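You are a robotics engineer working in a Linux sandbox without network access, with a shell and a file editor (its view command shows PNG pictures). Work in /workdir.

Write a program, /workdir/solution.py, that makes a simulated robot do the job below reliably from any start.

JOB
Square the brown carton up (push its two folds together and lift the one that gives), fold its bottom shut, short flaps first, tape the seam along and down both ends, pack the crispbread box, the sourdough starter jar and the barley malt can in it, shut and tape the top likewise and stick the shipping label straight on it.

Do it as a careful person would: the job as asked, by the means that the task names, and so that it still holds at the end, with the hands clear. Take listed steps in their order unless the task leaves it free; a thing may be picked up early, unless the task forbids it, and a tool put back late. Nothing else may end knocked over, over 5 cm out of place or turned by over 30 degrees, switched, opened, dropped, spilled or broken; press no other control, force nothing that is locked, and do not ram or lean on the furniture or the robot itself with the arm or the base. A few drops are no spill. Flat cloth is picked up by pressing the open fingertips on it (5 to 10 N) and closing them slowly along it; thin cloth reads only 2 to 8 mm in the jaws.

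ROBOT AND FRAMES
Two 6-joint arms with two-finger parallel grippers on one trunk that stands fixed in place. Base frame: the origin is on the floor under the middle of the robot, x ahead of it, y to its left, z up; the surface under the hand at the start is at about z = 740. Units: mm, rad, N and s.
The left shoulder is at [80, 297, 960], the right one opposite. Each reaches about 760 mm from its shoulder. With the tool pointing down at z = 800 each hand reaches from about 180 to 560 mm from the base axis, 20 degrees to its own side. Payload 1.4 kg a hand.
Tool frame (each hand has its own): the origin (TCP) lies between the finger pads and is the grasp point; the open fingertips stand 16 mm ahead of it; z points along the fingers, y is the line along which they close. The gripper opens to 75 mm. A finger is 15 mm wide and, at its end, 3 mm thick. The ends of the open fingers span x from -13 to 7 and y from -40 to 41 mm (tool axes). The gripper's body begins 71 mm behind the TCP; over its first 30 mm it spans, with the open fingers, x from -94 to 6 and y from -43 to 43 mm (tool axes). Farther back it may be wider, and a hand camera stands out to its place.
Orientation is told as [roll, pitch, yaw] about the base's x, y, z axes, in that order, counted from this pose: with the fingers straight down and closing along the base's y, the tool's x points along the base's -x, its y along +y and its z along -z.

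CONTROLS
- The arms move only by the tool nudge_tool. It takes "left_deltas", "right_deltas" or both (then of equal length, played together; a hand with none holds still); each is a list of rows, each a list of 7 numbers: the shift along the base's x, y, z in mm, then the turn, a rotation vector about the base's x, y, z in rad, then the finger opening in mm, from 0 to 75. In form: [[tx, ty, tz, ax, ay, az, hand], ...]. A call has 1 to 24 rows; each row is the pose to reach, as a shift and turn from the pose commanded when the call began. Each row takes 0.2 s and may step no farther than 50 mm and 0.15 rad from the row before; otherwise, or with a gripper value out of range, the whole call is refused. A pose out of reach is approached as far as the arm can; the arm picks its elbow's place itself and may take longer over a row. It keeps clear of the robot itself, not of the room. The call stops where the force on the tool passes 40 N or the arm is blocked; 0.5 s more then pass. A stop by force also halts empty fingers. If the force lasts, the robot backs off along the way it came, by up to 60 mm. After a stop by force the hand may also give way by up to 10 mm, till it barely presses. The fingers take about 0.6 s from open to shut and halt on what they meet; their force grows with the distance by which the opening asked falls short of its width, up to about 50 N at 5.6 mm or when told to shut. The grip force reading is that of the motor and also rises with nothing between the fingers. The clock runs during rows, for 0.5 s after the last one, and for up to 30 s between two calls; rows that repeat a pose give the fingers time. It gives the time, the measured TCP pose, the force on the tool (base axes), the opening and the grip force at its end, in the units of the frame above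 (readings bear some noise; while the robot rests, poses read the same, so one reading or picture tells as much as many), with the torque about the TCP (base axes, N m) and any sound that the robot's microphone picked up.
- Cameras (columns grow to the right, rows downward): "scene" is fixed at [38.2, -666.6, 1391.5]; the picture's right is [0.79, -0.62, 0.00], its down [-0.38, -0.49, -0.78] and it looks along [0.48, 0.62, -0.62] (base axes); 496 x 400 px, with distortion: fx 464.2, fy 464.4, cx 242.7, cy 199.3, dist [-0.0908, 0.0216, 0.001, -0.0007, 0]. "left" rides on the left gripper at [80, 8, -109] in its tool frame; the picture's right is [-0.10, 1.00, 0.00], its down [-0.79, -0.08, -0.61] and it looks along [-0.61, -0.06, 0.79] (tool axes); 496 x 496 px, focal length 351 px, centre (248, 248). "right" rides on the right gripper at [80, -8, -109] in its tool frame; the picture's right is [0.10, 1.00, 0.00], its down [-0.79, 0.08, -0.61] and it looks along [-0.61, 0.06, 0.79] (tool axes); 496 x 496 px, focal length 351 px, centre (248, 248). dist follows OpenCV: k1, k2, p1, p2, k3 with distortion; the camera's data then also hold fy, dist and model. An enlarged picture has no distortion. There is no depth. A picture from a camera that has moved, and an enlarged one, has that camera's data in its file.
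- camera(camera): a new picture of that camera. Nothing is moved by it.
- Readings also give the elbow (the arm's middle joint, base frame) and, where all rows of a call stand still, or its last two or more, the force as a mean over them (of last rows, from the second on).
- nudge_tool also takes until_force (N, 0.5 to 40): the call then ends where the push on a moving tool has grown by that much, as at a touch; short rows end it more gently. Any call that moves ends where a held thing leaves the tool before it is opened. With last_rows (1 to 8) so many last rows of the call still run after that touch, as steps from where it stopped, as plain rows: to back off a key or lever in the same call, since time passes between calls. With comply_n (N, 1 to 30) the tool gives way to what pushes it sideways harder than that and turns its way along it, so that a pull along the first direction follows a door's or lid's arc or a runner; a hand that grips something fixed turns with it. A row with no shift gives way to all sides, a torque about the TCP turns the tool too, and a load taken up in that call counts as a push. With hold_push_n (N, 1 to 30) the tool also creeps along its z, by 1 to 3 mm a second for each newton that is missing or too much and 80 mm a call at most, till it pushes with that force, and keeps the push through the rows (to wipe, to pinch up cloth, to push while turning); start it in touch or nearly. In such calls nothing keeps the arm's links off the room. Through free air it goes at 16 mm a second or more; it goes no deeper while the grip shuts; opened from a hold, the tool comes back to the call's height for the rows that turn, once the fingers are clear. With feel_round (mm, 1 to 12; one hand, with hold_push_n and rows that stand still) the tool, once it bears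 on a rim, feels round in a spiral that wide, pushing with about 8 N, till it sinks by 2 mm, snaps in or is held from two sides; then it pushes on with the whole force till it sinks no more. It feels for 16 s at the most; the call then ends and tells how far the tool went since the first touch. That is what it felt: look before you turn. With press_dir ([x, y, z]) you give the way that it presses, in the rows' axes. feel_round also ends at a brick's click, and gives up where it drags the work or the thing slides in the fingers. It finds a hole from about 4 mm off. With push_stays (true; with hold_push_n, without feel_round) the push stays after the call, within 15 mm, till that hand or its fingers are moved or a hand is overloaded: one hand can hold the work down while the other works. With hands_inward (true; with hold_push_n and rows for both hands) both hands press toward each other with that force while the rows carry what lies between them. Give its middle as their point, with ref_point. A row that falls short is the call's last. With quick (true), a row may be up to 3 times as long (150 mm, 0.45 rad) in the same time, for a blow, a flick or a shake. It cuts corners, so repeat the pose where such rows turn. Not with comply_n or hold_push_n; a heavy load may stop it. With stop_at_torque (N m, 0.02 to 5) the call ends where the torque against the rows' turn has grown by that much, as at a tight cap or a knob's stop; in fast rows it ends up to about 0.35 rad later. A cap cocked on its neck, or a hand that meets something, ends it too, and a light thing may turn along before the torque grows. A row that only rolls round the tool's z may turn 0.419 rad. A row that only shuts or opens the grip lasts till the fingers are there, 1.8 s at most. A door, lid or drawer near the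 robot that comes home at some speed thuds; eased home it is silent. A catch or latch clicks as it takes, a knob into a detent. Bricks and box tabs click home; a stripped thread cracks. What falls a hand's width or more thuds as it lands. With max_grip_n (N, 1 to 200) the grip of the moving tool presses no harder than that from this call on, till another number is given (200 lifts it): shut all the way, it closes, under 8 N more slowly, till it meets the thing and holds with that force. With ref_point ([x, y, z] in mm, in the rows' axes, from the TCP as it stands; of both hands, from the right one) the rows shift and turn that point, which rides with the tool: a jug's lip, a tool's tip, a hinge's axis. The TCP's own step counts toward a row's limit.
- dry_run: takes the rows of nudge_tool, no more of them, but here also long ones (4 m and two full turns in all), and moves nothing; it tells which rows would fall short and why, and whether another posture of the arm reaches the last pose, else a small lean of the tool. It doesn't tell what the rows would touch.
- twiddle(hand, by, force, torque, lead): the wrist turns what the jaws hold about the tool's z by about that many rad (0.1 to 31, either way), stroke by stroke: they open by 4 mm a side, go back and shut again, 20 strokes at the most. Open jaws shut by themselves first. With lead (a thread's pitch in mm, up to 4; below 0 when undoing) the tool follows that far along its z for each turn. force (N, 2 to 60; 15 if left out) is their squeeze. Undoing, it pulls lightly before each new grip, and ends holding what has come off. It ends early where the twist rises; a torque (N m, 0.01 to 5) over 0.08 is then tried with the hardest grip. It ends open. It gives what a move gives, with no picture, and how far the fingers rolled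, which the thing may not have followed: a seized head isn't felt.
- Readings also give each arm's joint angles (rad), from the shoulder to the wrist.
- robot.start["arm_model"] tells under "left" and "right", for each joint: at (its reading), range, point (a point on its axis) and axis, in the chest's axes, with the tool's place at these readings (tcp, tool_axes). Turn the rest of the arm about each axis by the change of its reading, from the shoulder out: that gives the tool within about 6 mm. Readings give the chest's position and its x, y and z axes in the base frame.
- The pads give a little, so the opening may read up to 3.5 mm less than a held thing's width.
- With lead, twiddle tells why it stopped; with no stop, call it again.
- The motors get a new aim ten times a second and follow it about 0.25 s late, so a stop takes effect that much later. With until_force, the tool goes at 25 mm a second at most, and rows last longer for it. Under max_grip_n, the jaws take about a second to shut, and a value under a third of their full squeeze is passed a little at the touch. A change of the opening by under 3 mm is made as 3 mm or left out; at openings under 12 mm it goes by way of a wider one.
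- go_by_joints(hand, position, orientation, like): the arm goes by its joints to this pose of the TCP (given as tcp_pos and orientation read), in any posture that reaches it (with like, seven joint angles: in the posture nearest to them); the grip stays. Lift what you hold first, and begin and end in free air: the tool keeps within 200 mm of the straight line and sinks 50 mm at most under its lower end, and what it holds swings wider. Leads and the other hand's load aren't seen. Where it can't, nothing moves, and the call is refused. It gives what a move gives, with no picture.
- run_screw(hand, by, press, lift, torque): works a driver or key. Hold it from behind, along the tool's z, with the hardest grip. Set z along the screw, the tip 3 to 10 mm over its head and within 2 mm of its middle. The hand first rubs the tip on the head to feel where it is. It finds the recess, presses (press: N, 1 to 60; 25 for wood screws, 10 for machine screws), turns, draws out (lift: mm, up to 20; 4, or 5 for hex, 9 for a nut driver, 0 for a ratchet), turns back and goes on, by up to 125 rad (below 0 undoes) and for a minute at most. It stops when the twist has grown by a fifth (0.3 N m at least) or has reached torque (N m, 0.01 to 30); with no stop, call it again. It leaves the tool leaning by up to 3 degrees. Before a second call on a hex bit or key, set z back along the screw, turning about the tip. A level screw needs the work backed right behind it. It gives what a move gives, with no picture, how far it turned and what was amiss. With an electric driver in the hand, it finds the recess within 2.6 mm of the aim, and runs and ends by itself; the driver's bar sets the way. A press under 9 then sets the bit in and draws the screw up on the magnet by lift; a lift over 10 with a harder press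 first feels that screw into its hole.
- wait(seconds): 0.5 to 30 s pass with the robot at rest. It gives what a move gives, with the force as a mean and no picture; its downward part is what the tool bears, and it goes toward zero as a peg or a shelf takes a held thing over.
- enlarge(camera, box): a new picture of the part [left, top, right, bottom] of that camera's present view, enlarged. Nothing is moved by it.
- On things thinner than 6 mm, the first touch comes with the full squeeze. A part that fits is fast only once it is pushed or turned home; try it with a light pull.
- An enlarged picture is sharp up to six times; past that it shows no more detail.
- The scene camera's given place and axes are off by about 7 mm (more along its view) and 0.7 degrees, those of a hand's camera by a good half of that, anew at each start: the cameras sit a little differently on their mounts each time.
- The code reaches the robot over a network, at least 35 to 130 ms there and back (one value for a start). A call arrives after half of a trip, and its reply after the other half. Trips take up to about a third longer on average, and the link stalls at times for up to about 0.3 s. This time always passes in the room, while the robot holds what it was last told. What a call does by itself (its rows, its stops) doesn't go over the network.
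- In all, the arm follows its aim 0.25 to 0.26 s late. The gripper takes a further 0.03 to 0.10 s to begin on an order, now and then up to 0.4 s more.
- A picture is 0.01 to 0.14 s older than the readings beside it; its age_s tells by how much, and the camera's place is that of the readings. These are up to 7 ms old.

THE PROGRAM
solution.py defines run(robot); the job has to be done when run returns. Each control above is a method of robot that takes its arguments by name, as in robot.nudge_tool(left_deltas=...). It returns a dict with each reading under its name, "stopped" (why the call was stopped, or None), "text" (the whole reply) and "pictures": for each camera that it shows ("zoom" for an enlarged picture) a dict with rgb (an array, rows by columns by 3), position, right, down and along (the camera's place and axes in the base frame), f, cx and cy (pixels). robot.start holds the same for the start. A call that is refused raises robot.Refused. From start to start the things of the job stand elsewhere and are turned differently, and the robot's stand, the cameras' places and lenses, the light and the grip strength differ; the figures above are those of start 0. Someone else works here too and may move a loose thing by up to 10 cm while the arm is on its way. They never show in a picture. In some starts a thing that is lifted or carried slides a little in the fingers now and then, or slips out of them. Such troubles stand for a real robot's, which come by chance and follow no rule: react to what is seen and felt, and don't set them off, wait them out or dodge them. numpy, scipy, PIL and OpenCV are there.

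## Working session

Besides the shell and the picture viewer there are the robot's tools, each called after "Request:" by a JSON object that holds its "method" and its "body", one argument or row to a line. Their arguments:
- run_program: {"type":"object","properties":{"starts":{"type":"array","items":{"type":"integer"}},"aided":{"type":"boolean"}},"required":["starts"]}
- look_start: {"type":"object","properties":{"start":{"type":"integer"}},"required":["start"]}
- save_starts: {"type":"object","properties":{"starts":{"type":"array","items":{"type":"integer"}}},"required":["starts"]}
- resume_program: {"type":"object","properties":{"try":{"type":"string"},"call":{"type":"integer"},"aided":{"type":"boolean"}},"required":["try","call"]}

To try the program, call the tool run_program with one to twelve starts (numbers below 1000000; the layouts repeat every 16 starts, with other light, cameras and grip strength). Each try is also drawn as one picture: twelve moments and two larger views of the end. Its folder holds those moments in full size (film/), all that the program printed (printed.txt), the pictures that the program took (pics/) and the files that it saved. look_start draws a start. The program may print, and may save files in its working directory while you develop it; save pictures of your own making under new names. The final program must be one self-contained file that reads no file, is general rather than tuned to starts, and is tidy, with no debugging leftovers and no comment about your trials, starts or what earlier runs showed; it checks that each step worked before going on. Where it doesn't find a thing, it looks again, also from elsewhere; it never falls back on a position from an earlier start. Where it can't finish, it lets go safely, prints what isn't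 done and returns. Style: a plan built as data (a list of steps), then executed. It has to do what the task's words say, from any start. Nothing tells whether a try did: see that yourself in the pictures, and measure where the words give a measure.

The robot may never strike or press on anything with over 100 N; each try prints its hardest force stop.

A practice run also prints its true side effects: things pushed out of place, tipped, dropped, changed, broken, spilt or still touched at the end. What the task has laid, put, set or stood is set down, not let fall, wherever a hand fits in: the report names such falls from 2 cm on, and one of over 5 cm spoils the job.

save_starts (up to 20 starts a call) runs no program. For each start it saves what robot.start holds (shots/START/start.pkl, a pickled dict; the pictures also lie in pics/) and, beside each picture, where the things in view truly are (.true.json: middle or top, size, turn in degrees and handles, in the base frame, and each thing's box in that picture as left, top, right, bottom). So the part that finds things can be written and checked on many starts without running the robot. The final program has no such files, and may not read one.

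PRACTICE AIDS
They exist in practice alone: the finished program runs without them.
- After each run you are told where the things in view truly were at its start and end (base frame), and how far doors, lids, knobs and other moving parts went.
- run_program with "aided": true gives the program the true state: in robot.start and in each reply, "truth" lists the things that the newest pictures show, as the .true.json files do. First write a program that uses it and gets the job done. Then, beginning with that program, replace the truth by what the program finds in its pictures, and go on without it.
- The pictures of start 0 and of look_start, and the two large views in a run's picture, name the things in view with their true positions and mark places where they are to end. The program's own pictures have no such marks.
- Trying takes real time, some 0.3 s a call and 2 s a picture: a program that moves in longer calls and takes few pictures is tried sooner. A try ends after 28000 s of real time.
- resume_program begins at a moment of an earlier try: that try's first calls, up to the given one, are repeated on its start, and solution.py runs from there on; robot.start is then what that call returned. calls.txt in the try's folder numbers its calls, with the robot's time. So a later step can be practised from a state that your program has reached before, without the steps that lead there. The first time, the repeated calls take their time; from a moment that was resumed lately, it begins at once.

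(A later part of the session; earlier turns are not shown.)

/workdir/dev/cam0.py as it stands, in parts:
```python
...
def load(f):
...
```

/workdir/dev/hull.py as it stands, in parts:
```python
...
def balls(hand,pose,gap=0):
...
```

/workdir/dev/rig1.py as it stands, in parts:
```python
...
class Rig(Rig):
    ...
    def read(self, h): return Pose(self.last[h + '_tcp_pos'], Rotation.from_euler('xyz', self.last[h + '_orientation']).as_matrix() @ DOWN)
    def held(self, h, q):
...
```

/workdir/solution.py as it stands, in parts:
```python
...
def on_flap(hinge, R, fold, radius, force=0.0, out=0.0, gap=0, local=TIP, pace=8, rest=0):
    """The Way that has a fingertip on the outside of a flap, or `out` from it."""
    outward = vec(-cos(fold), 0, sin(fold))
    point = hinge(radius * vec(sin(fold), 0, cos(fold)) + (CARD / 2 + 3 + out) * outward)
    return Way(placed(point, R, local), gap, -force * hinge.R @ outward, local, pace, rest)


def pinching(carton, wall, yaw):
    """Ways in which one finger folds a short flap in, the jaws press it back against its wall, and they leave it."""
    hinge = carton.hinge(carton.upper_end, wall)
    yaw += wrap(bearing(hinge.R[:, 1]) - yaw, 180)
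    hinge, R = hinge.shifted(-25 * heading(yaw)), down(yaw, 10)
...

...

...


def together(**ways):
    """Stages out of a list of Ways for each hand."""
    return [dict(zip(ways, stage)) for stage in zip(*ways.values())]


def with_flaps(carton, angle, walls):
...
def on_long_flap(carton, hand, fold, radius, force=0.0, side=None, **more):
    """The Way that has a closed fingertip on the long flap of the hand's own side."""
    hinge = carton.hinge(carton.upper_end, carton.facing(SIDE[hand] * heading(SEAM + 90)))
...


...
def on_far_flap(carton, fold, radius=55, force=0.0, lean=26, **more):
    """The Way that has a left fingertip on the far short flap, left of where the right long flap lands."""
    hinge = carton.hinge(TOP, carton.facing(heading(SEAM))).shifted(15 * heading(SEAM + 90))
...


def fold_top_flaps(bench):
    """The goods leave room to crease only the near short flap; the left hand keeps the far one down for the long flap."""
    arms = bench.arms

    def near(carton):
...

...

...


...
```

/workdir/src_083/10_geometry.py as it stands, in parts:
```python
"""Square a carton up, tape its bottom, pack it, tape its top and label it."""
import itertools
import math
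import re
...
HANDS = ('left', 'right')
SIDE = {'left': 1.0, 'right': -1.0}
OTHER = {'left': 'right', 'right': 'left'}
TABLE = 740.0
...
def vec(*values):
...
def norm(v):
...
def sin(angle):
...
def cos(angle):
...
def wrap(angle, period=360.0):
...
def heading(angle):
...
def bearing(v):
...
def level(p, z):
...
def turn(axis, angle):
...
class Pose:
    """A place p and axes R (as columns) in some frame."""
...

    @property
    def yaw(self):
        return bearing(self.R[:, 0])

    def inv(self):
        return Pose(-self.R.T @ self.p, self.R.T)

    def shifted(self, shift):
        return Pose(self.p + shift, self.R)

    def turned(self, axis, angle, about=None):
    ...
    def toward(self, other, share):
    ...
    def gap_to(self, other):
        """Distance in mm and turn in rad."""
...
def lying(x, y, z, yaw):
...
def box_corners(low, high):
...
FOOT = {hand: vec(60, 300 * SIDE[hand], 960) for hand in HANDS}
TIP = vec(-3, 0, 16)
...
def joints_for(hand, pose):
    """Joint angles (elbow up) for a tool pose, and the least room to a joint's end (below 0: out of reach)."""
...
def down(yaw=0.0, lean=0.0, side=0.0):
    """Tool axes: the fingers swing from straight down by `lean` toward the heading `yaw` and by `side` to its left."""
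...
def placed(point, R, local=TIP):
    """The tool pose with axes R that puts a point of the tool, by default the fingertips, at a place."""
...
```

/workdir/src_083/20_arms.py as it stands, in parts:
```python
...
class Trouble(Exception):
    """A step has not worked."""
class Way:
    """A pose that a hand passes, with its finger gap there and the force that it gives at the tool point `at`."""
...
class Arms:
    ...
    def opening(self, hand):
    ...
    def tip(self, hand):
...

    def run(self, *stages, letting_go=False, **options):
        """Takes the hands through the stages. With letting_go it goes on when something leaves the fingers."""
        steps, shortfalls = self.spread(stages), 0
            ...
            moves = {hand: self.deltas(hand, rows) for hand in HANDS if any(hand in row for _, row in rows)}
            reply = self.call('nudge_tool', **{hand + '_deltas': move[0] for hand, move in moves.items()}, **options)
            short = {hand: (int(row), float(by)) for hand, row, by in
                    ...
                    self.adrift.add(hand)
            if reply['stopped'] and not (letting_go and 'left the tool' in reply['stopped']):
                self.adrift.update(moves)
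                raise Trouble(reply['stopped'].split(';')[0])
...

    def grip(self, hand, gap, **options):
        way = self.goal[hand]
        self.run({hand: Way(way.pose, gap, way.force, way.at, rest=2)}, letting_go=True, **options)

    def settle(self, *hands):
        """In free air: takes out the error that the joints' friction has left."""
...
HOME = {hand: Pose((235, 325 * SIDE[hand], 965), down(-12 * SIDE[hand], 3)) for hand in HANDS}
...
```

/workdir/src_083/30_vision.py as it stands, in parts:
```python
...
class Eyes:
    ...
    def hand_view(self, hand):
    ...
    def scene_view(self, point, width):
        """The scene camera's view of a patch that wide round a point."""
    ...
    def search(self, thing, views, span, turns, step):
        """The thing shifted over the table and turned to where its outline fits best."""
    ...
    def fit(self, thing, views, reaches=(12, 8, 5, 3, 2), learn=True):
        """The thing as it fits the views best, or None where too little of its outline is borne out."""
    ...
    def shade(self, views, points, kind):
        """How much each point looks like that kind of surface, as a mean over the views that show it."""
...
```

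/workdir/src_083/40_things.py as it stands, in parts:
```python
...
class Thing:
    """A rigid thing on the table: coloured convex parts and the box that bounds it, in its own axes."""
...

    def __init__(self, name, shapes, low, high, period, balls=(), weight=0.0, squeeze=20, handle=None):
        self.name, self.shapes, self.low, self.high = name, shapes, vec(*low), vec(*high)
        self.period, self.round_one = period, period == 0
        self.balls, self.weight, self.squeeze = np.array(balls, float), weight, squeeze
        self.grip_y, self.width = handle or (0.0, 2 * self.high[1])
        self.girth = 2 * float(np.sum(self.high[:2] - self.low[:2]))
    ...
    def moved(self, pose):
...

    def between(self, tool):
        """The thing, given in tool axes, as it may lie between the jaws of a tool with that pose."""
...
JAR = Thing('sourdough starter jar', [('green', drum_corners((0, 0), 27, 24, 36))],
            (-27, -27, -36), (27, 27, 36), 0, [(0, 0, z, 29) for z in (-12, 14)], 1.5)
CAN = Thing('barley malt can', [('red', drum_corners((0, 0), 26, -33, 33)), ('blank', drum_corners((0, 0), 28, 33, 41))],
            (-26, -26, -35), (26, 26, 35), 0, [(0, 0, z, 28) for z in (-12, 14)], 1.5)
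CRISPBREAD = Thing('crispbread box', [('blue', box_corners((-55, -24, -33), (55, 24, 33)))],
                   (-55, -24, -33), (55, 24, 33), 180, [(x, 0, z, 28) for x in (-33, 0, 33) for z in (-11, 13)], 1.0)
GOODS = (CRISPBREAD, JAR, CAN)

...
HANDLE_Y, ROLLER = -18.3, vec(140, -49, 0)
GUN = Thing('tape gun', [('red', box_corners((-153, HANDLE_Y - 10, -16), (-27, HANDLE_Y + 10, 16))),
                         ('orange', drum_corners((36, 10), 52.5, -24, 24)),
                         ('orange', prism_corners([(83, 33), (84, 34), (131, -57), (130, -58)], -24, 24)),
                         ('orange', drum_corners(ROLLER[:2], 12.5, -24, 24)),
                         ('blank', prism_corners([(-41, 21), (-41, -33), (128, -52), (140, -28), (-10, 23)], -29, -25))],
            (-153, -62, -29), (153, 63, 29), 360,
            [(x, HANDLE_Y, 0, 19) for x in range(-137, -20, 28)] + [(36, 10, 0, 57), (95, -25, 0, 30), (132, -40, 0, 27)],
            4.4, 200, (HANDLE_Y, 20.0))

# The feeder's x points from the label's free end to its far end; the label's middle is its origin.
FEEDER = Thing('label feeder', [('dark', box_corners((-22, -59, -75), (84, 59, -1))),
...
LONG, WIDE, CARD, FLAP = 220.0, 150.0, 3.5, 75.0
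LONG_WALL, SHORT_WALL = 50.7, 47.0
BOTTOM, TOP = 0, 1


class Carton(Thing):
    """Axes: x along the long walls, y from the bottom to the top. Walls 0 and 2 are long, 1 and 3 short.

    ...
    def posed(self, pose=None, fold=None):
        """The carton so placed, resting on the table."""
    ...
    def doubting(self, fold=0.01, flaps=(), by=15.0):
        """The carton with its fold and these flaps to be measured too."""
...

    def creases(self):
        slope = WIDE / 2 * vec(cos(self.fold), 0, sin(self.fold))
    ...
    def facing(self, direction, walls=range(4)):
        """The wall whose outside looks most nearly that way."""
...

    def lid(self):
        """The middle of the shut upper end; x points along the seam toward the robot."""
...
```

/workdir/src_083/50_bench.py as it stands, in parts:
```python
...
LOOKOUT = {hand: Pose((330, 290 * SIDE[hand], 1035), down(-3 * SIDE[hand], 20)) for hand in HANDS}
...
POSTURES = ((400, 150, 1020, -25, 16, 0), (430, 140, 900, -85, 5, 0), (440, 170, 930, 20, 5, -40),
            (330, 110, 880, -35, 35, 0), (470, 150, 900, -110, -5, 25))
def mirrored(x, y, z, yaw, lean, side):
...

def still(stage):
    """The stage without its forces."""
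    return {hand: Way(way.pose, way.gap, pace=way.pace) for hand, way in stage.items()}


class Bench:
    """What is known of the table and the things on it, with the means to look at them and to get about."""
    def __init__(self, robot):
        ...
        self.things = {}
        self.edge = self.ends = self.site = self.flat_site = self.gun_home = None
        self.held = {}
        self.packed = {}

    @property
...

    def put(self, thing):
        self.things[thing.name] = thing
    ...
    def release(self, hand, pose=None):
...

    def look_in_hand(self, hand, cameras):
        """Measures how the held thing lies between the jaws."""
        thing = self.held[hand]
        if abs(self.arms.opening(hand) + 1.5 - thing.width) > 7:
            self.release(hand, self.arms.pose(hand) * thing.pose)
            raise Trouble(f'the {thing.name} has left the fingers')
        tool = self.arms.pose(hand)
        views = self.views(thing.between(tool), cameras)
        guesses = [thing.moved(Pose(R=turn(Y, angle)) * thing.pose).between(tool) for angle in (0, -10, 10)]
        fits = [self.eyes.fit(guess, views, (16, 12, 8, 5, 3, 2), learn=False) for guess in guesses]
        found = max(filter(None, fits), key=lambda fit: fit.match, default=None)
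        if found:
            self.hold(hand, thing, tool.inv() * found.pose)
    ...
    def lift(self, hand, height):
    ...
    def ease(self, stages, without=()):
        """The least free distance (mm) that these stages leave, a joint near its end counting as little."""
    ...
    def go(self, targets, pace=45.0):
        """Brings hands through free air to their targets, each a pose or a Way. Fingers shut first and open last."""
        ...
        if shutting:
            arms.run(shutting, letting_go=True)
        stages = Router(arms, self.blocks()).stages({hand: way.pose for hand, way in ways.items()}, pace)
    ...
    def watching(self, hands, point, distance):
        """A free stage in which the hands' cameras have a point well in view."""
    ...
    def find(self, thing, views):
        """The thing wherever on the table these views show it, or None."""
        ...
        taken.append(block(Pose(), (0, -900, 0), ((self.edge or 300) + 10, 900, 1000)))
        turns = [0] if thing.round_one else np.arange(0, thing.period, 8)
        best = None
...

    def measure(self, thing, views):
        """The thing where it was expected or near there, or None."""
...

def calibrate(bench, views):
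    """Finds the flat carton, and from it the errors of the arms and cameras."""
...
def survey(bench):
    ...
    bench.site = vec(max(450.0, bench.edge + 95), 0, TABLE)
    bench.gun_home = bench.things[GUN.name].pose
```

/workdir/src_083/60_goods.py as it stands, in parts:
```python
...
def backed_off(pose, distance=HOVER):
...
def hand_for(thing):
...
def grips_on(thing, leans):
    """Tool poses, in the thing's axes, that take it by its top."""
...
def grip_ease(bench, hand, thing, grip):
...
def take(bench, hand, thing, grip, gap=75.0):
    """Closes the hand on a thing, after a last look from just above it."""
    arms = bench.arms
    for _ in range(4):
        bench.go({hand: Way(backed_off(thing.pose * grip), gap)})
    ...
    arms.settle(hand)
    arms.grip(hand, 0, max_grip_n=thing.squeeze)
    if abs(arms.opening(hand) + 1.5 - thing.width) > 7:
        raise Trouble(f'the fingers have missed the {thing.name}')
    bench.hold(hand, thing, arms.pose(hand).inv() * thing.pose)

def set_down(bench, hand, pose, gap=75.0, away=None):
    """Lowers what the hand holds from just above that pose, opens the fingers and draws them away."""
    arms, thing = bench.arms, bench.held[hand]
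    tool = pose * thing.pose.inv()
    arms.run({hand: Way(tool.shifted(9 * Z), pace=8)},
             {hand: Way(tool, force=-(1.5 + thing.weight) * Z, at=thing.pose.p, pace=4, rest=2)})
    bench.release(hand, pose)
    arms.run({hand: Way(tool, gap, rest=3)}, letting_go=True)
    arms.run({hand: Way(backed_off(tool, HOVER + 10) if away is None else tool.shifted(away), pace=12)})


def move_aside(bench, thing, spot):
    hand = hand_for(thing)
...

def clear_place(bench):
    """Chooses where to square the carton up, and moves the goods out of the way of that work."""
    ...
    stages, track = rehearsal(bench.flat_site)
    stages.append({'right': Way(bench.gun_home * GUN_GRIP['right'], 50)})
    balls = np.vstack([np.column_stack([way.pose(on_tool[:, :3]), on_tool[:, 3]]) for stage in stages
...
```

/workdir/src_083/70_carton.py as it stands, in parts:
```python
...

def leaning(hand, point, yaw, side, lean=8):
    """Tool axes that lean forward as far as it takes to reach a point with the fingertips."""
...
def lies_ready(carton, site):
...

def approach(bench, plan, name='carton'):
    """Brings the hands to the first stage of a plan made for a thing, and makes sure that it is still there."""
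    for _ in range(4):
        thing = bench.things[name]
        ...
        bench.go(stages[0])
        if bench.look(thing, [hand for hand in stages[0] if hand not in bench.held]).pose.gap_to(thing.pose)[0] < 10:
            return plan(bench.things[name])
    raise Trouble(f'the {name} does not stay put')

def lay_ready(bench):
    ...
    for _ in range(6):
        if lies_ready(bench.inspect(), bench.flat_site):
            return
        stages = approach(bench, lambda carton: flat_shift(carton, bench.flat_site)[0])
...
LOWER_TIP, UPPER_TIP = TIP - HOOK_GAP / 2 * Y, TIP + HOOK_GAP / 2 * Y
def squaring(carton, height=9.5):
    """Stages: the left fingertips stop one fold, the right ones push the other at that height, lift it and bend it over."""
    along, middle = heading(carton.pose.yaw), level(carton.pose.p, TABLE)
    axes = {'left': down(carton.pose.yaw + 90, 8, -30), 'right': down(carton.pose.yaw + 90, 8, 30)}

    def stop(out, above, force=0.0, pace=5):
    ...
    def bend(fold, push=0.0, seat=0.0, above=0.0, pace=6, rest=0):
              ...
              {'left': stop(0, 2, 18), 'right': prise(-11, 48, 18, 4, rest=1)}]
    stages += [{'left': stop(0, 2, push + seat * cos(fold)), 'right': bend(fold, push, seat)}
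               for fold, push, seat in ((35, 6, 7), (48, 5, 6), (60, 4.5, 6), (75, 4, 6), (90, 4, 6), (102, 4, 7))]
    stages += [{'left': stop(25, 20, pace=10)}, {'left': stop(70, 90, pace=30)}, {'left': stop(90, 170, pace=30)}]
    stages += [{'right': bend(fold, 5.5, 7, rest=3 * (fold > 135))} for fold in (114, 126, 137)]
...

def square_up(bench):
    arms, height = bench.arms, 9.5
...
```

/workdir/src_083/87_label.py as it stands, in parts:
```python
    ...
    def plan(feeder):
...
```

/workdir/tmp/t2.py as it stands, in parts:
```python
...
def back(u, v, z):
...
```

```bash
cd /workdir; python3 - <<'E'
import re
def sub(f, a, b, n=1):
    s=open(f).read(); assert s.count(a)>=1, (f,a); assert n==0 or s.count(a)==n, (f,a,s.count(a)); open(f,'w').write(s.replace(a,b))
A='src/20_arms.py'
sub('src/10_geometry.py','import itertools\n','import collections\nimport itertools\n')
sub(A,'''    def run(self, *stages, letting_go=False, **options):
        """Takes the hands through the stages. With letting_go it goes on when something leaves the fingers."""''','''    def run(self, *stages):
        """Takes the hands through the stages. It goes on when the robot stops for card that leaves the fingers."""''')
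sub(A,'''for hand, move in moves.items()}, **options)''','''for hand, move in moves.items()})''')
sub(A,'''            if reply['stopped'] and not (letting_go and 'left the tool' in reply['stopped']):
''','''            laden = any(self.load[hand].weight and f'{hand} hand' in (reply['stopped'] or '') for hand in moves)
            if reply['stopped'] and (laden or 'left the tool' not in reply['stopped']):
''')
sub(A,'''    def grip(self, hand, gap, **options):
        way = self.goal[hand]
        self.run({hand: Way(way.pose, gap, way.force, way.at, rest=2)}, letting_go=True, **options)
''','''    def grip(self, hands, gap, width=0.0):
        """Sets the fingers, and waits till they are there, have met something that wide or stand still."""
        for _ in range(4):
            before = {hand: self.opening(hand) for hand in hands}
            self.run({hand: Way(way.pose, gap, way.force, way.at, rest=2) for hand, way in self.goal.items() if hand in hands})
            if all(abs(self.opening(hand) - gap) < width + 2 or abs(self.opening(hand) - before[hand]) < 0.5 for hand in hands):
                break

    def ease_off(self):
        """Ends all pushes, and draws the hands a little away from where they work."""
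        for hand in HANDS:
            pose, along = self.pose(hand), self.pose(hand).R[:, 2]
            self.run({hand: Way(pose, pace=15, rest=1)})
            if self.load[hand].balls.size:
                shifts = [100 * Z, 50 * Z]
            else:
                shifts = [35 * Z - 60 * along, -60 * along, 40 * Z, -25 * along]
                if self.opening(hand) > self.gap[hand] + 1.5:
                    self.grip([hand], min(75.0, self.opening(hand) + 35))
            reachable = [pose.shifted(shift) for shift in shifts if joints_for(hand, pose.shifted(shift))[1] > 0.03]
            self.run(*[{hand: Way(away, pace=12)} for away in reachable[:1]])
''')
T='src/40_things.py'
sub(T,'weight=0.0, squeeze=20, handle=None)','weight=0.0, handle=None)')
sub(T,'''        self.balls, self.weight, self.squeeze = np.array(balls, float), weight, squeeze
''','''        self.balls, self.weight, self.kind = np.array(balls, float), weight, self
''')
sub(T,'4.4, 200, (HANDLE_Y','4.4, (HANDLE_Y')
sub(T,'''    def between(self, tool):''','''    def toppled(self):
        """The thing fallen over about its y."""
        twin = self.moved(Pose(level(self.pose.p, TABLE + self.high[0]), turn(Y, 90)))
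        twin.period, twin.spread = 360, vec(30, 30, 15)
        return twin

    @property
    def upright(self):
        return self.pose.R[2, 2] > 0.9

    def between(self, tool):''')
sub(T,'''CRISPBREAD = Thing('crispbread box', [('blue', box_corners((-55, -24, -33), (55, 24, 33)))],
                   (-55, -24, -33), (55, 24, 33), 180, [(x, 0, z, 28) for x in (-33, 0, 33) for z in (-11, 13)], 1.0)
''','''CRISPBREAD, FLAT_CRISPBREAD = (
    Thing('crispbread box', [('blue', box_corners(-half, half))], -half, half, 180,
          [(x, (half[1] - 24) * side, (half[2] - 21) * side, 28) for x in (-33, 0, 33) for side in (-1, 1)], 1.0)
    for half in (vec(55, 24, 33), vec(55, 33, 24)))
''')
sub(T,'''# The feeder's x points''','''# How a thing may lie after it has slipped from the fingers.
RESTINGS = {GUN.name: [GUN], JAR.name: [JAR, JAR.toppled()], CAN.name: [CAN, CAN.toppled()],
            CRISPBREAD.name: [CRISPBREAD, FLAT_CRISPBREAD, CRISPBREAD.toppled()]}

# The feeder's x points''')
sub(T,'''BOTTOM, TOP = 0, 1
''','''BOTTOM, TOP = 0, 1
LONG_WALLS, SHORT_WALLS = [0, 2], [1, 3]
# Where flaps come to rest: when they have been folded down, and when they have been pressed right back.
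SPRUNG, CREASED = 52.0, 92.0
''')
sub(T,'''    def creases(self):''','''    def with_flaps(self, walls, angles):
        """The carton with these flaps of its upper end so folded."""
        twin = self.posed().doubting()
        twin.flaps[self.upper_end, walls] = angles
        return twin

    def sheared(self, fold):
        """The lying carton with that fold, its lower wall staying where it is."""
        return self.posed(self.pose.shifted(WIDE / 2 * (cos(fold) - cos(self.fold)) * self.pose.R[:, 0]), fold)

    def rivals(self):
        """The other states in which a step may have left the carton at this place."""
        if not self.standing:
            return [self.sheared(fold).doubting(fold=15) for fold in (2, 25, 55, 85)]
        shorts = [(0, a, 0, b) for a, b in itertools.product((0, SPRUNG, CREASED), repeat=2)]
        longs = [(a, CREASED, b, CREASED) for a, b in ((0, SPRUNG), (SPRUNG, 0), (SPRUNG, SPRUNG), (90, 90))]
        loose = [(self.upper_end, wall) for wall in LONG_WALLS]
        return [self.with_flaps(range(4), angles).doubting(3, loose, 8) for angles in shorts + longs]

    def creases(self):''')
sub(T,'''    def lid(self):''','''    @property
    def standing(self):
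        return abs(self.pose.R[2, 1]) > 0.9

    @property
    def upper_flaps(self):
        return self.flaps[self.upper_end]

    def lid(self):''')
B='src/50_bench.py'
sub(B,'''        self.edge = self.ends = self.site = self.flat_site = self.gun_home = None
        self.held = {}
        self.packed = {}
''','''        self.edge = self.ends = self.site = self.flat_site = None
        self.held, self.homes, self.lost, self.packed = {}, {}, set(), set()
        self.sights, self.landing = [], None
''')
sub(B,'''    def put(self, thing):''','''    @property
    def free(self):
        return [hand for hand in HANDS if hand not in self.held]

    def put(self, thing):''')
sub(B,'''    def look_in_hand(self, hand, cameras):
        """Measures how the held thing lies between the jaws."""
        thing = self.held[hand]
        if abs(self.arms.opening(hand) + 1.5 - thing.width) > 7:
            self.release(hand, self.arms.pose(hand) * thing.pose)
            raise Trouble(f'the {thing.name} has left the fingers')
        tool = self.arms.pose(hand)
''','''    def grips(self, hand, thing):
        return abs(self.arms.opening(hand) + 1.5 - thing.width) < 7

    def check_grip(self, hand):
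        if not self.grips(hand, self.held[hand]):
            raise Trouble(f'the {self.held[hand].name} has left the fingers')

    def look_in_hand(self, hand, cameras):
        """Measures how the held thing lies between the jaws."""
        self.check_grip(hand)
        thing, tool = self.held[hand], self.arms.pose(hand)
''')
sub(B,'arms.run(shutting, letting_go=True)','arms.run(shutting)')
sub(B,'turns = [0] if thing.round_one else np.arange(0, thing.period, 8)','turns = np.arange(0, thing.period or 1, 8)')
s=open(B).read(); i=s.index('    def measure(self, thing, views):'); j=s.index('def calibrate(')
s=s[:i]+'''    def locate(self, thing, views):
        """The thing where it was expected or near there, or None."""
        found = self.eyes.fit(thing, views, learn=False)
        if found is None or found.match < 0.65:
            turns = np.arange(-40, 41, 8) if thing.period else [0]
            other = self.eyes.fit(self.eyes.search(thing, views, 126, turns, 9), views, learn=False)
            if other and (found is None or other.match > found.match + 0.05):
                found = other
        return found

    def measure(self, thing, views, rivals=None):
        """Locates a thing and learns from it. Where it fits poorly, its rivals are tried too."""
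        found = self.locate(thing, views)
        if rivals and (found is None or found.match < 0.85):
            other = best_fit(self.locate(rival, views) for rival in rivals(found or thing))
            if other and (found is None or other.match > found.match + 0.05):
                found = other
        return found and self.eyes.fit(found, views, (3, 2))

    def overviews(self):
        """Views of the whole table, from one place after another."""
        for poses in (LOOKOUT, mirrored(*POSTURES[0]), HOME):
            self.go({hand: Way(poses[hand], 75) for hand in self.free})
            yield [self.eyes.hand_view(hand) for hand in self.free] + [self.eyes.scene_view(vec(480, 0, TABLE), 1100)]

    def look(self, thing, hands=HANDS, rivals=None):
        """Measures a thing from where the hands are; if that fails, they look again from elsewhere."""
        for views in itertools.chain([self.views(thing, hands)], self.overviews()):
            found = self.measure(thing, views, rivals) or self.find(thing, views)
            if found:
                self.sights = views
                return self.put(found)
        raise Trouble(f'the {thing.name} is not to be seen')

    def inspect(self, expected=None):
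        """The free hands stand back and measure the carton, in whatever state it is."""
        carton = self.put(expected or self.carton)
        self.go(self.watching(self.free, carton.pose.p, 330))
        return self.look(carton, self.free, lambda found: found.rivals() + [self.landing] * bool(self.landing))

    def retrieve(self, name):
        """Looks for a thing that has slipped from the fingers, however it has come to lie."""
        for views in self.overviews():
            found = best_fit(self.find(resting, views) for resting in RESTINGS[name])
            if found:
                return self.put(found)
        return None


'''+s[j:]
s=s.replace('''class Bench:''','''def best_fit(fits):
    return max(filter(None, fits), key=lambda fit: fit.match, default=None)


class Bench:''')
s=s.replace('''        fits = [self.eyes.fit(guess, views, (16, 12, 8, 5, 3, 2), learn=False) for guess in guesses]
        found = max(filter(None, fits), key=lambda fit: fit.match, default=None)
''','''        found = best_fit(self.eyes.fit(guess, views, (16, 12, 8, 5, 3, 2), learn=False) for guess in guesses)
''')
s=s.replace("    bench.gun_home = bench.things[GUN.name].pose\n","    bench.homes[GUN.name] = bench.things[GUN.name].pose\n")
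s=s.replace('''def still(stage):
    """The stage without its forces."""
    return {hand: Way(way.pose, way.gap, pace=way.pace) for hand, way in stage.items()}


''','')
open(B,'w').write(s)

G='src/60_goods.py'
sub(G,'''    """Closes the hand on a thing, after a last look from just above it."""
    arms = bench.arms
''','''    """Closes the hand on a thing, after a last look from just above it. Where someone has moved it, it has a new home."""
    arms, expected = bench.arms, thing.pose
''')
sub(G,'''    arms.grip(hand, 0, max_grip_n=thing.squeeze)
    if abs(arms.opening(hand) + 1.5 - thing.width) > 7:
        raise Trouble(f'the fingers have missed the {thing.name}')
''','''    arms.grip([hand], 0, thing.width)
    if not bench.grips(hand, thing):
        raise Trouble(f'the fingers have missed the {thing.name}')
    if thing.name != GUN.name or thing.pose.gap_to(expected)[0] > 20:
        bench.homes[thing.name] = thing.pose
''')
sub(G,'''    tool = pose * thing.pose.inv()
''','''    tool = pose * thing.pose.inv()
    bench.check_grip(hand)
''')
sub(G,'''    bench.release(hand, pose)
    arms.run({hand: Way(tool, gap, rest=3)}, letting_go=True)
''','''    bench.release(hand, pose)
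    arms.run({hand: Way(tool, gap)})
    arms.grip([hand], gap)
''')
s=open(G).read(); i=s.index('def move_aside('); j=s.index('def clear_place(')
s=s[:i]+'''def carry_to(bench, hand, pose):
    """Sets what the hand holds down at that pose on the table."""
    thing = bench.held[hand]
    bench.go({hand: pose.shifted(22 * Z) * thing.pose.inv()}, pace=25)
    set_down(bench, hand, pose)
    bench.look((thing.kind.moved(pose) if pose.R[2, 2] > 0.9 else thing.moved(pose)), [hand])


def move_aside(bench, thing, spot):
    """Stands a good upright on that spot."""
    hand = hand_for(thing)
    yaws = range(0, 360, 40) if thing.round_one or not thing.upright else bearing(spot - FOOT[hand]) + vec(0, 180)
    goals = [lying(*level(spot, TABLE - thing.low[2]), yaw) for yaw in yaws]
    grips = grips_on(thing, (5, 20) if thing.upright else (42, 52, 62))
    grips = sorted(grips, key=lambda grip: -min(25.0, grip_ease(bench, hand, thing, grip)))[:8]
    grip, goal = max(itertools.product(grips, goals), key=lambda pair: min(
        grip_ease(bench, hand, thing, pair[0]), grip_ease(bench, hand, thing.moved(pair[1]), pair[0]), 25.0)
        - 3 * pair[1].gap_to(thing.pose)[1])
    take(bench, hand, thing, grip)
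    bench.lift(hand, 22)
    carry_to(bench, hand, goal)


'''+s[j:]
s=s.replace("bench.gun_home *","bench.homes[GUN.name] *")
open(G,'w').write(s)

C='src/70_carton.py'
sub(C,'''def approach(bench, plan, name='carton'):
    """Brings the hands to the first stage of a plan made for a thing, and makes sure that it is still there."""
''','''def approach(bench, plan, name='carton', leeway=35.0):
    """Brings the hands to the first stage of a plan made for a thing, and makes sure that it is still there."""
''')
sub(C,'''        if bench.look(thing, [hand for hand in stages[0] if hand not in bench.held]).pose.gap_to(thing.pose)[0] < 10:
            return plan(bench.things[name])
''','''        shift, angle = bench.look(thing, [hand for hand in bench.free if hand in stages[0]]).pose.gap_to(thing.pose)
        if shift + 100 * angle > leeway:
            break
        if shift + 100 * angle < 12:
            return plan(bench.things[name])
''')
sub(C,'''        if lies_ready(bench.inspect(), bench.flat_site):
''','''        if bench.inspect().fold > HALF_OPEN or lies_ready(bench.carton, bench.flat_site):
''')
sub(C,'''def leaning(''','''HALF_OPEN = 15.0


def leaning(''')
sub(C,'''    along, middle = heading(carton.pose.yaw), level(carton.pose.p, TABLE)
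''','''    along, middle = heading(carton.pose.yaw), level(carton.sheared(0).pose.p, TABLE)
''')
sub(C,'''    stages += [{'left': stop(0, 2, push + seat * cos(fold)), 'right': bend(fold, push, seat)}
               for fold, push, seat in ((35, 6, 7), (48, 5, 6), (60, 4.5, 6), (75, 4, 6), (90, 4, 6), (102, 4, 7))]
''','''    if carton.fold > HALF_OPEN:
        stages = [{'left': stop(10, 50), 'right': bend(carton.fold, above=45)},
                  {'left': stop(7, 7), 'right': bend(carton.fold, above=10)}, {'left': stop(2, 2), 'right': bend(carton.fold)}]
    stages += [{'left': stop(0, 2, push + seat * cos(fold)), 'right': bend(fold, push, seat)} for fold, push, seat in
               ((35, 6, 7), (48, 5, 6), (60, 4.5, 6), (75, 4, 6), (90, 4, 6), (102, 4, 7)) if fold > carton.fold]
''')
s=open(C).read(); i=s.index('def square_up('); 
s=s[:i]+'''def prise_open(bench):
    """Pushes the folds together till the right one comes up, and gives the stages that follow."""
    arms, height = bench.arms, 9.5

    def span():
        return norm(arms.tip('left') - arms.pose('right')(LOWER_TIP))

    for _ in range(5):
        stages = approach(bench, lambda carton: squaring(carton, height))
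        arms.run(*stages[1:3])
        arms.settle('right')
        arms.run(*stages[3:5])
        if span() < 362:
            height -= 2
        else:
            arms.run(stages[5])
            pushed = span()
            arms.run(*stages[6:8])
            if span() < pushed - 2:
                return stages[8:]
            height += 1.5
        arms.run(*stages[4:2:-1], stages[1])
    raise Trouble('the carton does not open')


def is_square(carton):
    return abs(carton.fold - 90) < 15


def square_up(bench):
    if not is_square(bench.carton):
        bench.arms.run(*(approach(bench, squaring)[1:] if bench.carton.fold > HALF_OPEN else prise_open(bench)))
        bench.inspect(bench.carton.sheared(85).doubting(fold=15))
    if not is_square(bench.carton):
        raise Trouble('the carton is not square')


# ---------------------------------------------------------------- turning it over and round

SEAM = 32.0


def squeezing(half, point, line, lean, squeeze=0.0, weight=0.0, out=0.0, pace=12):
    """The stage that has closed fingertips on two walls, `half` to either side of a point on the bearing `line`."""
    return {hand: Way(placed(point + s * (half + out) * heading(line), down(line - 90, lean, -35 * s)), 0,
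                      -s * squeeze * heading(line) - weight * Z, pace=pace) for hand, s in SIDE.items()}


def leftward(direction):
    """The bearing of a line, taken toward the robot's left."""
    return 90 + wrap(bearing(direction) - 90, 180)


def tumbling(carton, axis, angle, offset, goal):
    """Stages that tip the carton over by that angle, away from the robot, and the carton after them.

    Closed fingertips press the two walls across `axis`, at `offset` along the carton's y, and it swings between them.
    """
    half, depth = (LONG / 2 + CARD, WIDE / 2 + CARD) if axis[0] else (WIDE / 2 + CARD, LONG / 2 + CARD)
    across, stage = leftward(carton.pose.R @ axis), functools.partial(squeezing, half)
    landed = carton.posed(Pose(goal, carton.pose.turned(heading(across), angle).turned(Z, 90 - across).R))
    start, end = carton.pose(offset * Y), landed.pose(offset * Y)
    pivot = level(end - depth * X, TABLE)
    high = TABLE + norm(end - pivot) + 20

    def arc(tilt):
        return pivot + turn(Y, -tilt) @ (end - pivot)

    stages = [stage(start + 15 * Z, across, 42, out=32), stage(start, across, 42, out=12), stage(start, across, 42, 5, pace=4)]
    if angle == 90:
        stages += [stage(start + 50 * Z, across, 30, 5), stage(level(start, high), across, 8, 5)]
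    else:
        stages += [stage(level(start, high), across, 42, 5), stage(level(arc(25), high), 90, 42, 5)]
    stages += [stage(level(arc(25), high), 90, -6, squeeze) for squeeze in (5, 3.5)]
    stages += [stage(arc(tilt) + tilt / 4 * Z, 90, -6, 4.5, 1.5 * (tilt == 0), pace=6) for tilt in (25, 16, 8, 0)]
    return stages + [stage(end, 90, -6, out=8, pace=4), stage(end + 5 * Z, 90, -6, out=35)], landed.doubting(fold=5)


def tumble(bench, end_up, axis, angle, offset):
    """Tips the carton over in the air and sets it down with that end up."""
    def is_over():
        return bench.carton.standing and bench.carton.upper_end == end_up

    if not is_over():
        if bench.carton.standing:
            bring_round(bench)
        goal = level(vec(max(455.0, bench.edge + (100 if axis[0] else 135)), 0), TABLE)
        stages = approach(bench, lambda carton: tumbling(carton, axis, angle, offset, goal)[0])
        before, bench.landing = bench.carton, tumbling(bench.carton, axis, angle, offset, goal)[1]
        bench.arms.run(*stages[1:])
        landed, bench.landing = bench.landing, before
        bench.inspect(landed)
    if not is_over():
        raise Trouble('the carton has not gone over')
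    bench.landing = None


def sliding(carton, goal):
    """Stages in which closed fingertips take the standing carton by its long walls and slide it to the goal pose."""
    def stage(pose, squeeze=0.0, out=0.0, above=0.0, pace=9):
        return squeezing(WIDE / 2 + CARD, pose.p + (15 + above) * Z, leftward(pose.R @ Z), 30, squeeze, 0, out, pace)

    return [stage(carton.pose, out=32, above=15), stage(carton.pose, out=12), stage(carton.pose, 6, pace=4),
            *[stage(carton.pose.toward(goal, share), 6) for share in (0.25, 0.5, 0.75, 1)],
            stage(goal, out=8, pace=4), stage(goal, out=35, above=5)]


def swivelling(carton, goal, hand, wall, shift, yaw, lean):
    """Stages in which a hand takes a standing long flap by its edge and slides the carton to the goal pose."""
    hinge = carton.hinge(carton.upper_end, wall)
    grip = Pose(hinge((0, shift, FLAP - 12)), down(bearing(hinge.R[:, 1]) + yaw, lean))
    poses = [carton.pose.toward(goal, share) * carton.pose.inv() * grip for share in (0.25, 0.5, 0.75, 1)]
    ways = [Way(backed_off(grip), 50), Way(grip, 50, pace=12, rest=1), Way(grip, 0, rest=5)]
    ways += [Way(pose.shifted(2 * Z), 0, pace=12) for pose in poses]
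    return [{hand: way} for way in ways + [Way(poses[-1], 0, rest=1), Way(poses[-1], 50, rest=4), Way(backed_off(poses[-1]), 50)]]


def site_for(bench, carton, seam):
    return Pose(level(bench.site + 40 * cos(seam) * Y, carton.pose.p[2]), turn(Z, wrap(seam - carton.pose.yaw, 180)) @ carton.pose.R)


def at_site(bench, seam=SEAM):
    shift, angle = bench.carton.pose.gap_to(site_for(bench, bench.carton, seam))
    return shift < 25 and angle < (0.11 if seam == SEAM else 0.22)


def bring_round(bench, seam=SEAM):
    """Brings the standing carton to the site, with its long walls on the bearing `seam`, unless it is there."""
    for _ in range(4):
        if at_site(bench, seam):
            return
        carton, goal = bench.carton, site_for(bench, bench.carton, seam)
        if max(abs(wrap(carton.pose.yaw, 180)), seam) < 50 or carton.upper_flaps[LONG_WALLS].max() > 20:
            stages = approach(bench, lambda seen: sliding(seen, goal))
        else:
            hand, *hold = max(itertools.product(HANDS, LONG_WALLS, (-70, -35, 0, 35, 70), (0, 180), (15, 28, 42)), key=lambda choice: min(
                40.0, bench.ease(swivelling(carton, goal, *choice), ['carton'])) - 0.03 * abs(choice[2]))
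            bench.go({OTHER[hand]: HOME[OTHER[hand]]})
            stages = approach(bench, lambda seen: swivelling(seen, goal, hand, *hold))
        bench.arms.run(*stages[1:])
        bench.inspect(bench.carton.moved(goal).doubting(fold=5))
    raise Trouble('the carton does not come round')
'''
open(C,'w').write(s)
sub('src/10_geometry.py','import itertools\n','import functools\nimport itertools\n')
E
cat > src/75_flaps.py <<'E'


# ---------------------------------------------------------------- folding the flaps

# How far a flap is folded in, how far from its hinge it is pushed, and how hard.
LONG_FOLD = ((3, 66, 3), (15, 65, 5.5), (30, 63, 6), (45, 60, 6.5), (60, 56, 7.5), (75, 52, 9), (91, 50, 13))
SHORT_FOLD = ((10, 58, 3), (30, 57, 4), (50, 56, 4.5), (70, 55, 5), (90, 55, 5.5), (107, 55, 5.5))
PINCHED = 10.0


def on_flap(hinge, R, fold, radius, force=0.0, out=0.0, gap=0, local=TIP, pace=8, rest=0):
    """The Way that has a fingertip on the outside of a flap, or `out` from it."""
    outward = vec(-cos(fold), 0, sin(fold))
    point = hinge(radius * vec(sin(fold), 0, cos(fold)) + (CARD / 2 + 3 + out) * outward)
    return Way(placed(point, R, local), gap, -force * hinge.R @ outward, local, pace, rest)


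def pinching(carton, wall, yaw):
    """Ways in which one finger folds a short flap in, the jaws press it back against its wall, and they leave it."""
    hinge = carton.hinge(carton.upper_end, wall)
    yaw += wrap(bearing(hinge.R[:, 1]) - yaw, 180)
    hinge, R = hinge.shifted(-25 * heading(yaw)), down(yaw, 10)
    inner = np.sign(R[:, 1] @ hinge.R[:, 0]) * Y

    def way(fold, radius=55, force=0.0, gap=62, lean=10, **more):
        return on_flap(hinge, down(yaw, lean), fold, radius, force, gap=gap, local=TIP + (gap / 2 + 1.5) * inner, **more)

    folding = [way(0, 100, out=20, lean=20), way(0, 60, out=12, pace=15)] + [way(*station) for station in SHORT_FOLD]
    pressing = [way(124, force=5, gap=58), way(140, force=3.5, gap=48), way(155, force=2, gap=38), way(167, gap=26),
                Way(placed(hinge((3.5, 0, -52)), R), 16, pace=8)]
    leaving = [way(167, gap=26, rest=2), way(155, gap=38), way(140, gap=50), way(124), way(100), way(90, out=90, lean=20, pace=25)]
    return folding, pressing, leaving


def together(**ways):
    """Stages out of a list of Ways for each hand."""
    return [dict(zip(ways, stage)) for stage in zip(*ways.values())]


def crease(bench, pinches):
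    """Hands that have folded short flaps in press them right back, so that they stay down."""
    arms = bench.arms
    arms.run(*together(**{hand: pressing for hand, (_, pressing, _) in pinches.items()}))
    arms.grip(pinches, 0, PINCHED)
    gaps = [arms.opening(hand) for hand in pinches]
    arms.run(*together(**{hand: leaving for hand, (_, _, leaving) in pinches.items()}))
    if max(abs(gap - PINCHED) for gap in gaps) > 4:
        raise Trouble('the fingers have not pinched the short flap against its wall')


def fold_short_flaps(bench):
    def pinches(carton):
        return {hand: pinching(carton, carton.facing(s * Y), 0) for hand, s in SIDE.items()}

    bring_round(bench, 90)
    bench.arms.run(*approach(bench, lambda carton: together(**{hand: ways[0] for hand, ways in pinches(carton).items()}))[1:])
    crease(bench, pinches(bench.carton))
    if bench.inspect(bench.carton.with_flaps(SHORT_WALLS, CREASED).doubting(fold=5)).upper_flaps[SHORT_WALLS].min() < 80:
        raise Trouble('the short flaps do not stay down')


def long_wall(carton, hand):
    """The long wall on the hand's own side."""
    return carton.facing(SIDE[hand] * heading(SEAM + 90))


def on_long_flap(carton, hand, fold, radius, force=0.0, side=None, **more):
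    """The Way that has a closed fingertip on the long flap of the hand's own side."""
    hinge = carton.hinge(carton.upper_end, long_wall(carton, hand))
    side = np.interp(fold, (45, 90), (8, 25)) if side is None else side
    R = down(SEAM, {'left': 27, 'right': 42}[hand], -SIDE[hand] * side)
    return on_flap(hinge.shifted(-25 * heading(SEAM)), R, fold, radius, force, **more)


def long_folding(carton, hand):
    """Ways that fold that flap down from where it stands."""
    start = carton.upper_flaps[long_wall(carton, hand)]
    start *= start > 12
    return [on_long_flap(carton, hand, start, 75, out=25), on_long_flap(carton, hand, start, 66, out=8, pace=12),
            *[on_long_flap(carton, hand, fold, radius, force * min(1.0, (fold - start) / (start + 1)))
              for fold, radius, force in LONG_FOLD if fold > start]]


def feels_down(bench, hand, fold):
    """Whether the fingertip is where it would be on its long flap, folded that far at least."""
    carton = bench.carton
    inward, _, up = carton.hinge(carton.upper_end, long_wall(carton, hand)).inv()(bench.arms.tip(hand))
    return 30 < math.hypot(inward, up) < FLAP and fold < math.degrees(math.atan2(inward, up + 5)) + 10 < 108


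def check_down(bench, hand, fold=78):
    if not feels_down(bench, hand, fold):
        raise Trouble(f'the {hand} long flap does not go down')


def bracing(pin, pushes):
    """Ways in which a fingertip that pins the carton down also takes up most of the other hand's pushes."""
    return [Way(pin.pose, pin.gap, pin.force - 0.8 * level(push.force, 0), pin.at) for push in pushes]


def fold_second_long_flap(bench, hand):
    """The other fingertip keeps its flap and the carton down while this hand folds; then both leave."""
    arms, carton, other = bench.arms, bench.carton, OTHER[hand]
    pushes, pin = long_folding(carton, hand), on_long_flap(carton, other, 91, 48, 26)
    arms.run(*together(**{hand: pushes, other: bracing(pin, pushes)})[1:])
    check_down(bench, hand)
    arms.run(*[{each: on_long_flap(carton, each, fold, radius, force, 25, out=out) for each in HANDS}
               for fold, radius, force, out in ((88, 50, 6, 0), (70, 50, 3, 0), (55, 52, 0, 0), (45, 55, 0, 10), (35, 65, 0, 40))])
    loose = [(carton.upper_end, wall) for wall in LONG_WALLS]
    if bench.inspect(carton.with_flaps(LONG_WALLS, SPRUNG).doubting(3, loose)).upper_flaps[LONG_WALLS].min() < 35:
        raise Trouble('the long flaps do not stay folded')


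def fold_long_flaps(bench):
    """One after the other; for the first, the other fingertip backs the carton low on its own flap."""
    bring_round(bench)
    standing = [hand for hand in HANDS if bench.carton.upper_flaps[long_wall(bench.carton, hand)] < 35]
    if not standing:
        return
    first, second = OTHER[standing[0]], standing[0]

    def stages(carton):
        pushes = long_folding(carton, first)
        stops = [on_long_flap(carton, second, 0, 75, 0, 33, out=25), on_long_flap(carton, second, 0, 30, 0, 33, out=8, pace=12)]
        stops += [on_long_flap(carton, second, 2, 30, norm(push.force[:2]), 33) for push in pushes[2:]]
        return together(**{first: pushes, second: stops})

    bench.arms.run(*approach(bench, stages)[1:], {second: on_long_flap(bench.carton, second, 0, 35, 0, 33, out=12)})
    check_down(bench, first)
    fold_second_long_flap(bench, second)


def on_far_flap(carton, fold, radius=55, force=0.0, lean=26, **more):
    """The Way that has a left fingertip on the far short flap, left of where the right long flap lands."""
    hinge = carton.hinge(TOP, carton.facing(heading(SEAM))).shifted(15 * heading(SEAM + 90))
    return on_flap(hinge, down(SEAM - 90, lean, 8), fold, radius, force, gap=70, local=TIP - 36.5 * Y, **more)


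def fold_top_flaps(bench):
    """The goods leave room to crease only the near short flap; the left hand keeps the far one down for the long flap."""
    arms = bench.arms

    def near(carton):
        return pinching(carton, carton.facing(-heading(SEAM)), SEAM + 90)

    def folding(carton):
        far = [on_far_flap(carton, 0, 100, lean=35, out=20), on_far_flap(carton, 0, 60, out=12, pace=15)]
        return together(right=near(carton)[0], left=far + [on_far_flap(carton, *station) for station in SHORT_FOLD])

    if bench.carton.upper_flaps[SHORT_WALLS].min() > 80:
        fold_long_flaps(bench)
        return
    bring_round(bench)
    arms.run(*approach(bench, folding)[1:])
    pin = on_far_flap(bench.carton, 100, 55, 24)
    arms.run({'left': pin})
    crease(bench, {'right': near(bench.carton)})
    carton = bench.put(bench.carton.with_flaps(SHORT_WALLS, CREASED))
    ways = long_folding(carton, 'right')
    bench.go({'right': ways[0]})
    arms.run(*together(right=ways, left=bracing(pin, ways))[1:-2])
    for push in [on_long_flap(carton, 'right', 60, 56, force) for force in (10, 13)]:
        if not feels_down(bench, 'right', 57):
            arms.run(*together(right=[push], left=bracing(pin, [push])))
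    check_down(bench, 'right', 55)
    arms.run({'left': Way(pin.pose)}, {'left': Way(pin.pose.shifted(60 * heading(SEAM + 20) + 75 * Z), pace=15)})
    arms.run(*together(right=ways[-2:]))
    check_down(bench, 'right')
    bench.go({'left': long_folding(bench.put(carton.with_flaps(long_wall(carton, 'right'), 90)), 'left')[0]})
    fold_second_long_flap(bench, 'left')
E
cat > src/90_plan.py <<'E'


# ---------------------------------------------------------------- the plan

# A step that fails is tried again, beginning `back` steps before it.
Step = collections.namedtuple('Step', 'name action arguments back', defaults=({}, 0))
TRIES = 4


def taping(end):
    return [Step(f'fetch the tape gun for the {end}', fetch_gun),
            Step(f'tape the {end}', tape, back=1),
            Step(f'put the tape gun back after the {end}', put_gun_back),
            Step(f'check the tape on the {end}', check_tape, back=3)]


def clear_hands(bench):
    bench.go(HOME)


PLAN = [
    Step('find the things', survey),
    Step('clear a place for the carton', clear_place),
    Step('lay the carton ready', lay_ready),
    Step('square the carton up', square_up, back=1),
    Step('stand the carton bottom up', tumble, dict(end_up=BOTTOM, axis=X, angle=90, offset=-38), back=1),
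    Step('fold the short bottom flaps', fold_short_flaps),
    Step('fold the long bottom flaps', fold_long_flaps),
    *taping('bottom'),
    Step('stand the carton upright', tumble, dict(end_up=TOP, axis=Z, angle=180, offset=45)),
    Step('pack the jar', pack, dict(good=JAR, hand='right', lean=42, entry=(69, 5, 0), place=(80, 45), tilt=12)),
    Step('pack the can', pack, dict(good=CAN, hand='right', lean=37, entry=(69, -24, 0), place=(56, -20))),
    Step('pack the crispbread', pack, dict(good=CRISPBREAD, hand='left', lean=16, shift=-33, entry=(-18, 0, -90), place=(-4, 0))),
    Step('fold the top flaps', fold_top_flaps),
    *taping('top'),
    Step('take the label', take_label),
    Step('lay the label on the carton', lay_label),
    Step('press the label down', press_label),
    Step('clear the hands', clear_hands),
]


def recover(bench):
    """After a mishap: frees the hands, and finds out where the carton is and what has slipped from the fingers."""
    arms = bench.arms
    for hand, thing in list(bench.held.items()):
        if thing.weight and not bench.grips(hand, thing):
            bench.release(hand)
            bench.lost.add(thing.name)
    arms.ease_off()
    for hand, thing in list(bench.held.items()):
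        if thing.name in [good.name for good in GOODS]:
            carry_to(bench, hand, bench.homes[thing.name])
    if bench.ends is not None:
        bench.inspect()
    for name in sorted(bench.lost):
        if name != GUN.name and shows_in_carton(bench, RESTINGS[name][0]):
            bench.packed.add(name)
        elif not bench.retrieve(name):
            raise Trouble(f'the {name} is not to be seen')
        bench.lost.remove(name)


def carry_out(bench, plan, mishaps):
    """Works through the plan, and gives the steps that are not done."""
    number, failures, upset = 0, collections.Counter(), False
    while number < len(plan):
        step = plan[number]
        try:
            if upset:
                recover(bench)
            upset = False
            step.action(bench, **step.arguments)
            number += 1
        except mishaps as mishap:
            print(f'Could not {step.name}: {mishap}.')
            failures[number] += 1
            if failures[number] == TRIES:
                break
            number, upset = number - step.back * (not upset), True
    return plan[number:]


def run(robot):
    bench, mishaps = Bench(robot), (Trouble, robot.Refused, ValueError)
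    left = carry_out(bench, PLAN, mishaps)
    if left:
        for action in (recover, put_gun_back, clear_hands):
            with contextlib.suppress(*mishaps):
                action(bench)
        print('Not done:', '; '.join(step.name for step in left))
    else:
        print('The carton is packed, taped and labelled.')
E
sed -i 's/^import functools/import contextlib\nimport functools/' src/10_geometry.py
cat > src/85_pack.py <<'E'


# ---------------------------------------------------------------- packing

ASIDE = mirrored(270, 280, 1000, -50, 15, 0)
OVER_FLAPS = 190.0


def best_taken(bench, hand, thing, grip):
    """Of the turns that leave the thing looking the same, the one that suits the grip best."""
    twins = [thing.moved(thing.pose.turned(Z, angle)) for angle in range(0, 360, thing.period or 15)]
    return max(twins, key=lambda twin: min(30.0, grip_ease(bench, hand, twin, grip))
               - 0.02 * abs(wrap(twin.pose.yaw - bearing(twin.pose.p - FOOT[hand]))))


def shows_in_carton(bench, good):
    """Whether the good's colour shows through the carton's mouth in one of the last views."""
    mouth = bench.carton.floor()(np.array([(x, y, 168) for x in range(-104, 105, 4) for y in range(-68, 69, 4)]))
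    return max(np.nansum(bench.eyes.shade([view], mouth, good.shapes[0][0]) > 0.6) for view in bench.sights) > 8


def pack(bench, good, hand, lean, entry, place, shift=0.0, tilt=0.0):
    """Lowers a good between the flaps at `entry` (x, y, yaw on the carton's floor) and brings it to `place` (x, y).

    Tilted, it gets nearer to a long wall than the fingers could bring it upright.
    """
    arms, other = bench.arms, OTHER[hand]
    if good.name in bench.packed:
        return
    bring_round(bench)
    bench.go({other: Way(ASIDE[other], 75)})
    good = bench.things[good.name]
    grip = Pose((shift, 0, good.high[2] - 16), down(0, lean))
    if not good.upright or grip_ease(bench, hand, best_taken(bench, hand, good, grip), grip) < 0:
        move_aside(bench, good, handy_spot(bench, hand, good, grip))
    take(bench, hand, best_taken(bench, hand, bench.things[good.name], grip), grip)
    bench.lift(hand, 30)

    def over(carton, height, slant=0.0):
        foot = carton.floor() * lying(*entry[:2], height + good.high[0] * sin(slant), entry[2])
        return {hand: Way(foot * Pose(R=turn(Y, -slant)) * Pose(-good.low[2] * Z) * bench.held[hand].pose.inv(), pace=10)}

    approach(bench, lambda carton: [{**over(carton, OVER_FLAPS, 14), other: Way(ASIDE[other])}])
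    floor, ways_in = bench.carton.floor(), [over(bench.carton, *station) for station in ((OVER_FLAPS, 14), (115,), (50,))]
    arms.run(*ways_in)
    goal = floor * lying(*place, -good.low[2], entry[2])
    edge = floor((place[0], place[1] - np.sign(tilt) * good.high[1], 0))
    set_down(bench, hand, goal.turned(floor.R[:, 0], tilt, edge), good.width + 8, 60 * Z)
    bench.lost.add(bench.things.pop(good.name).name)
    arms.run(*ways_in[1::-1])
    bench.look(bench.carton, HANDS)
    if not shows_in_carton(bench, good):
        raise Trouble(f'the {good.name} does not show in the carton')
    bench.lost.remove(good.name)
    bench.packed.add(good.name)
E
```

```text
(no output)
```

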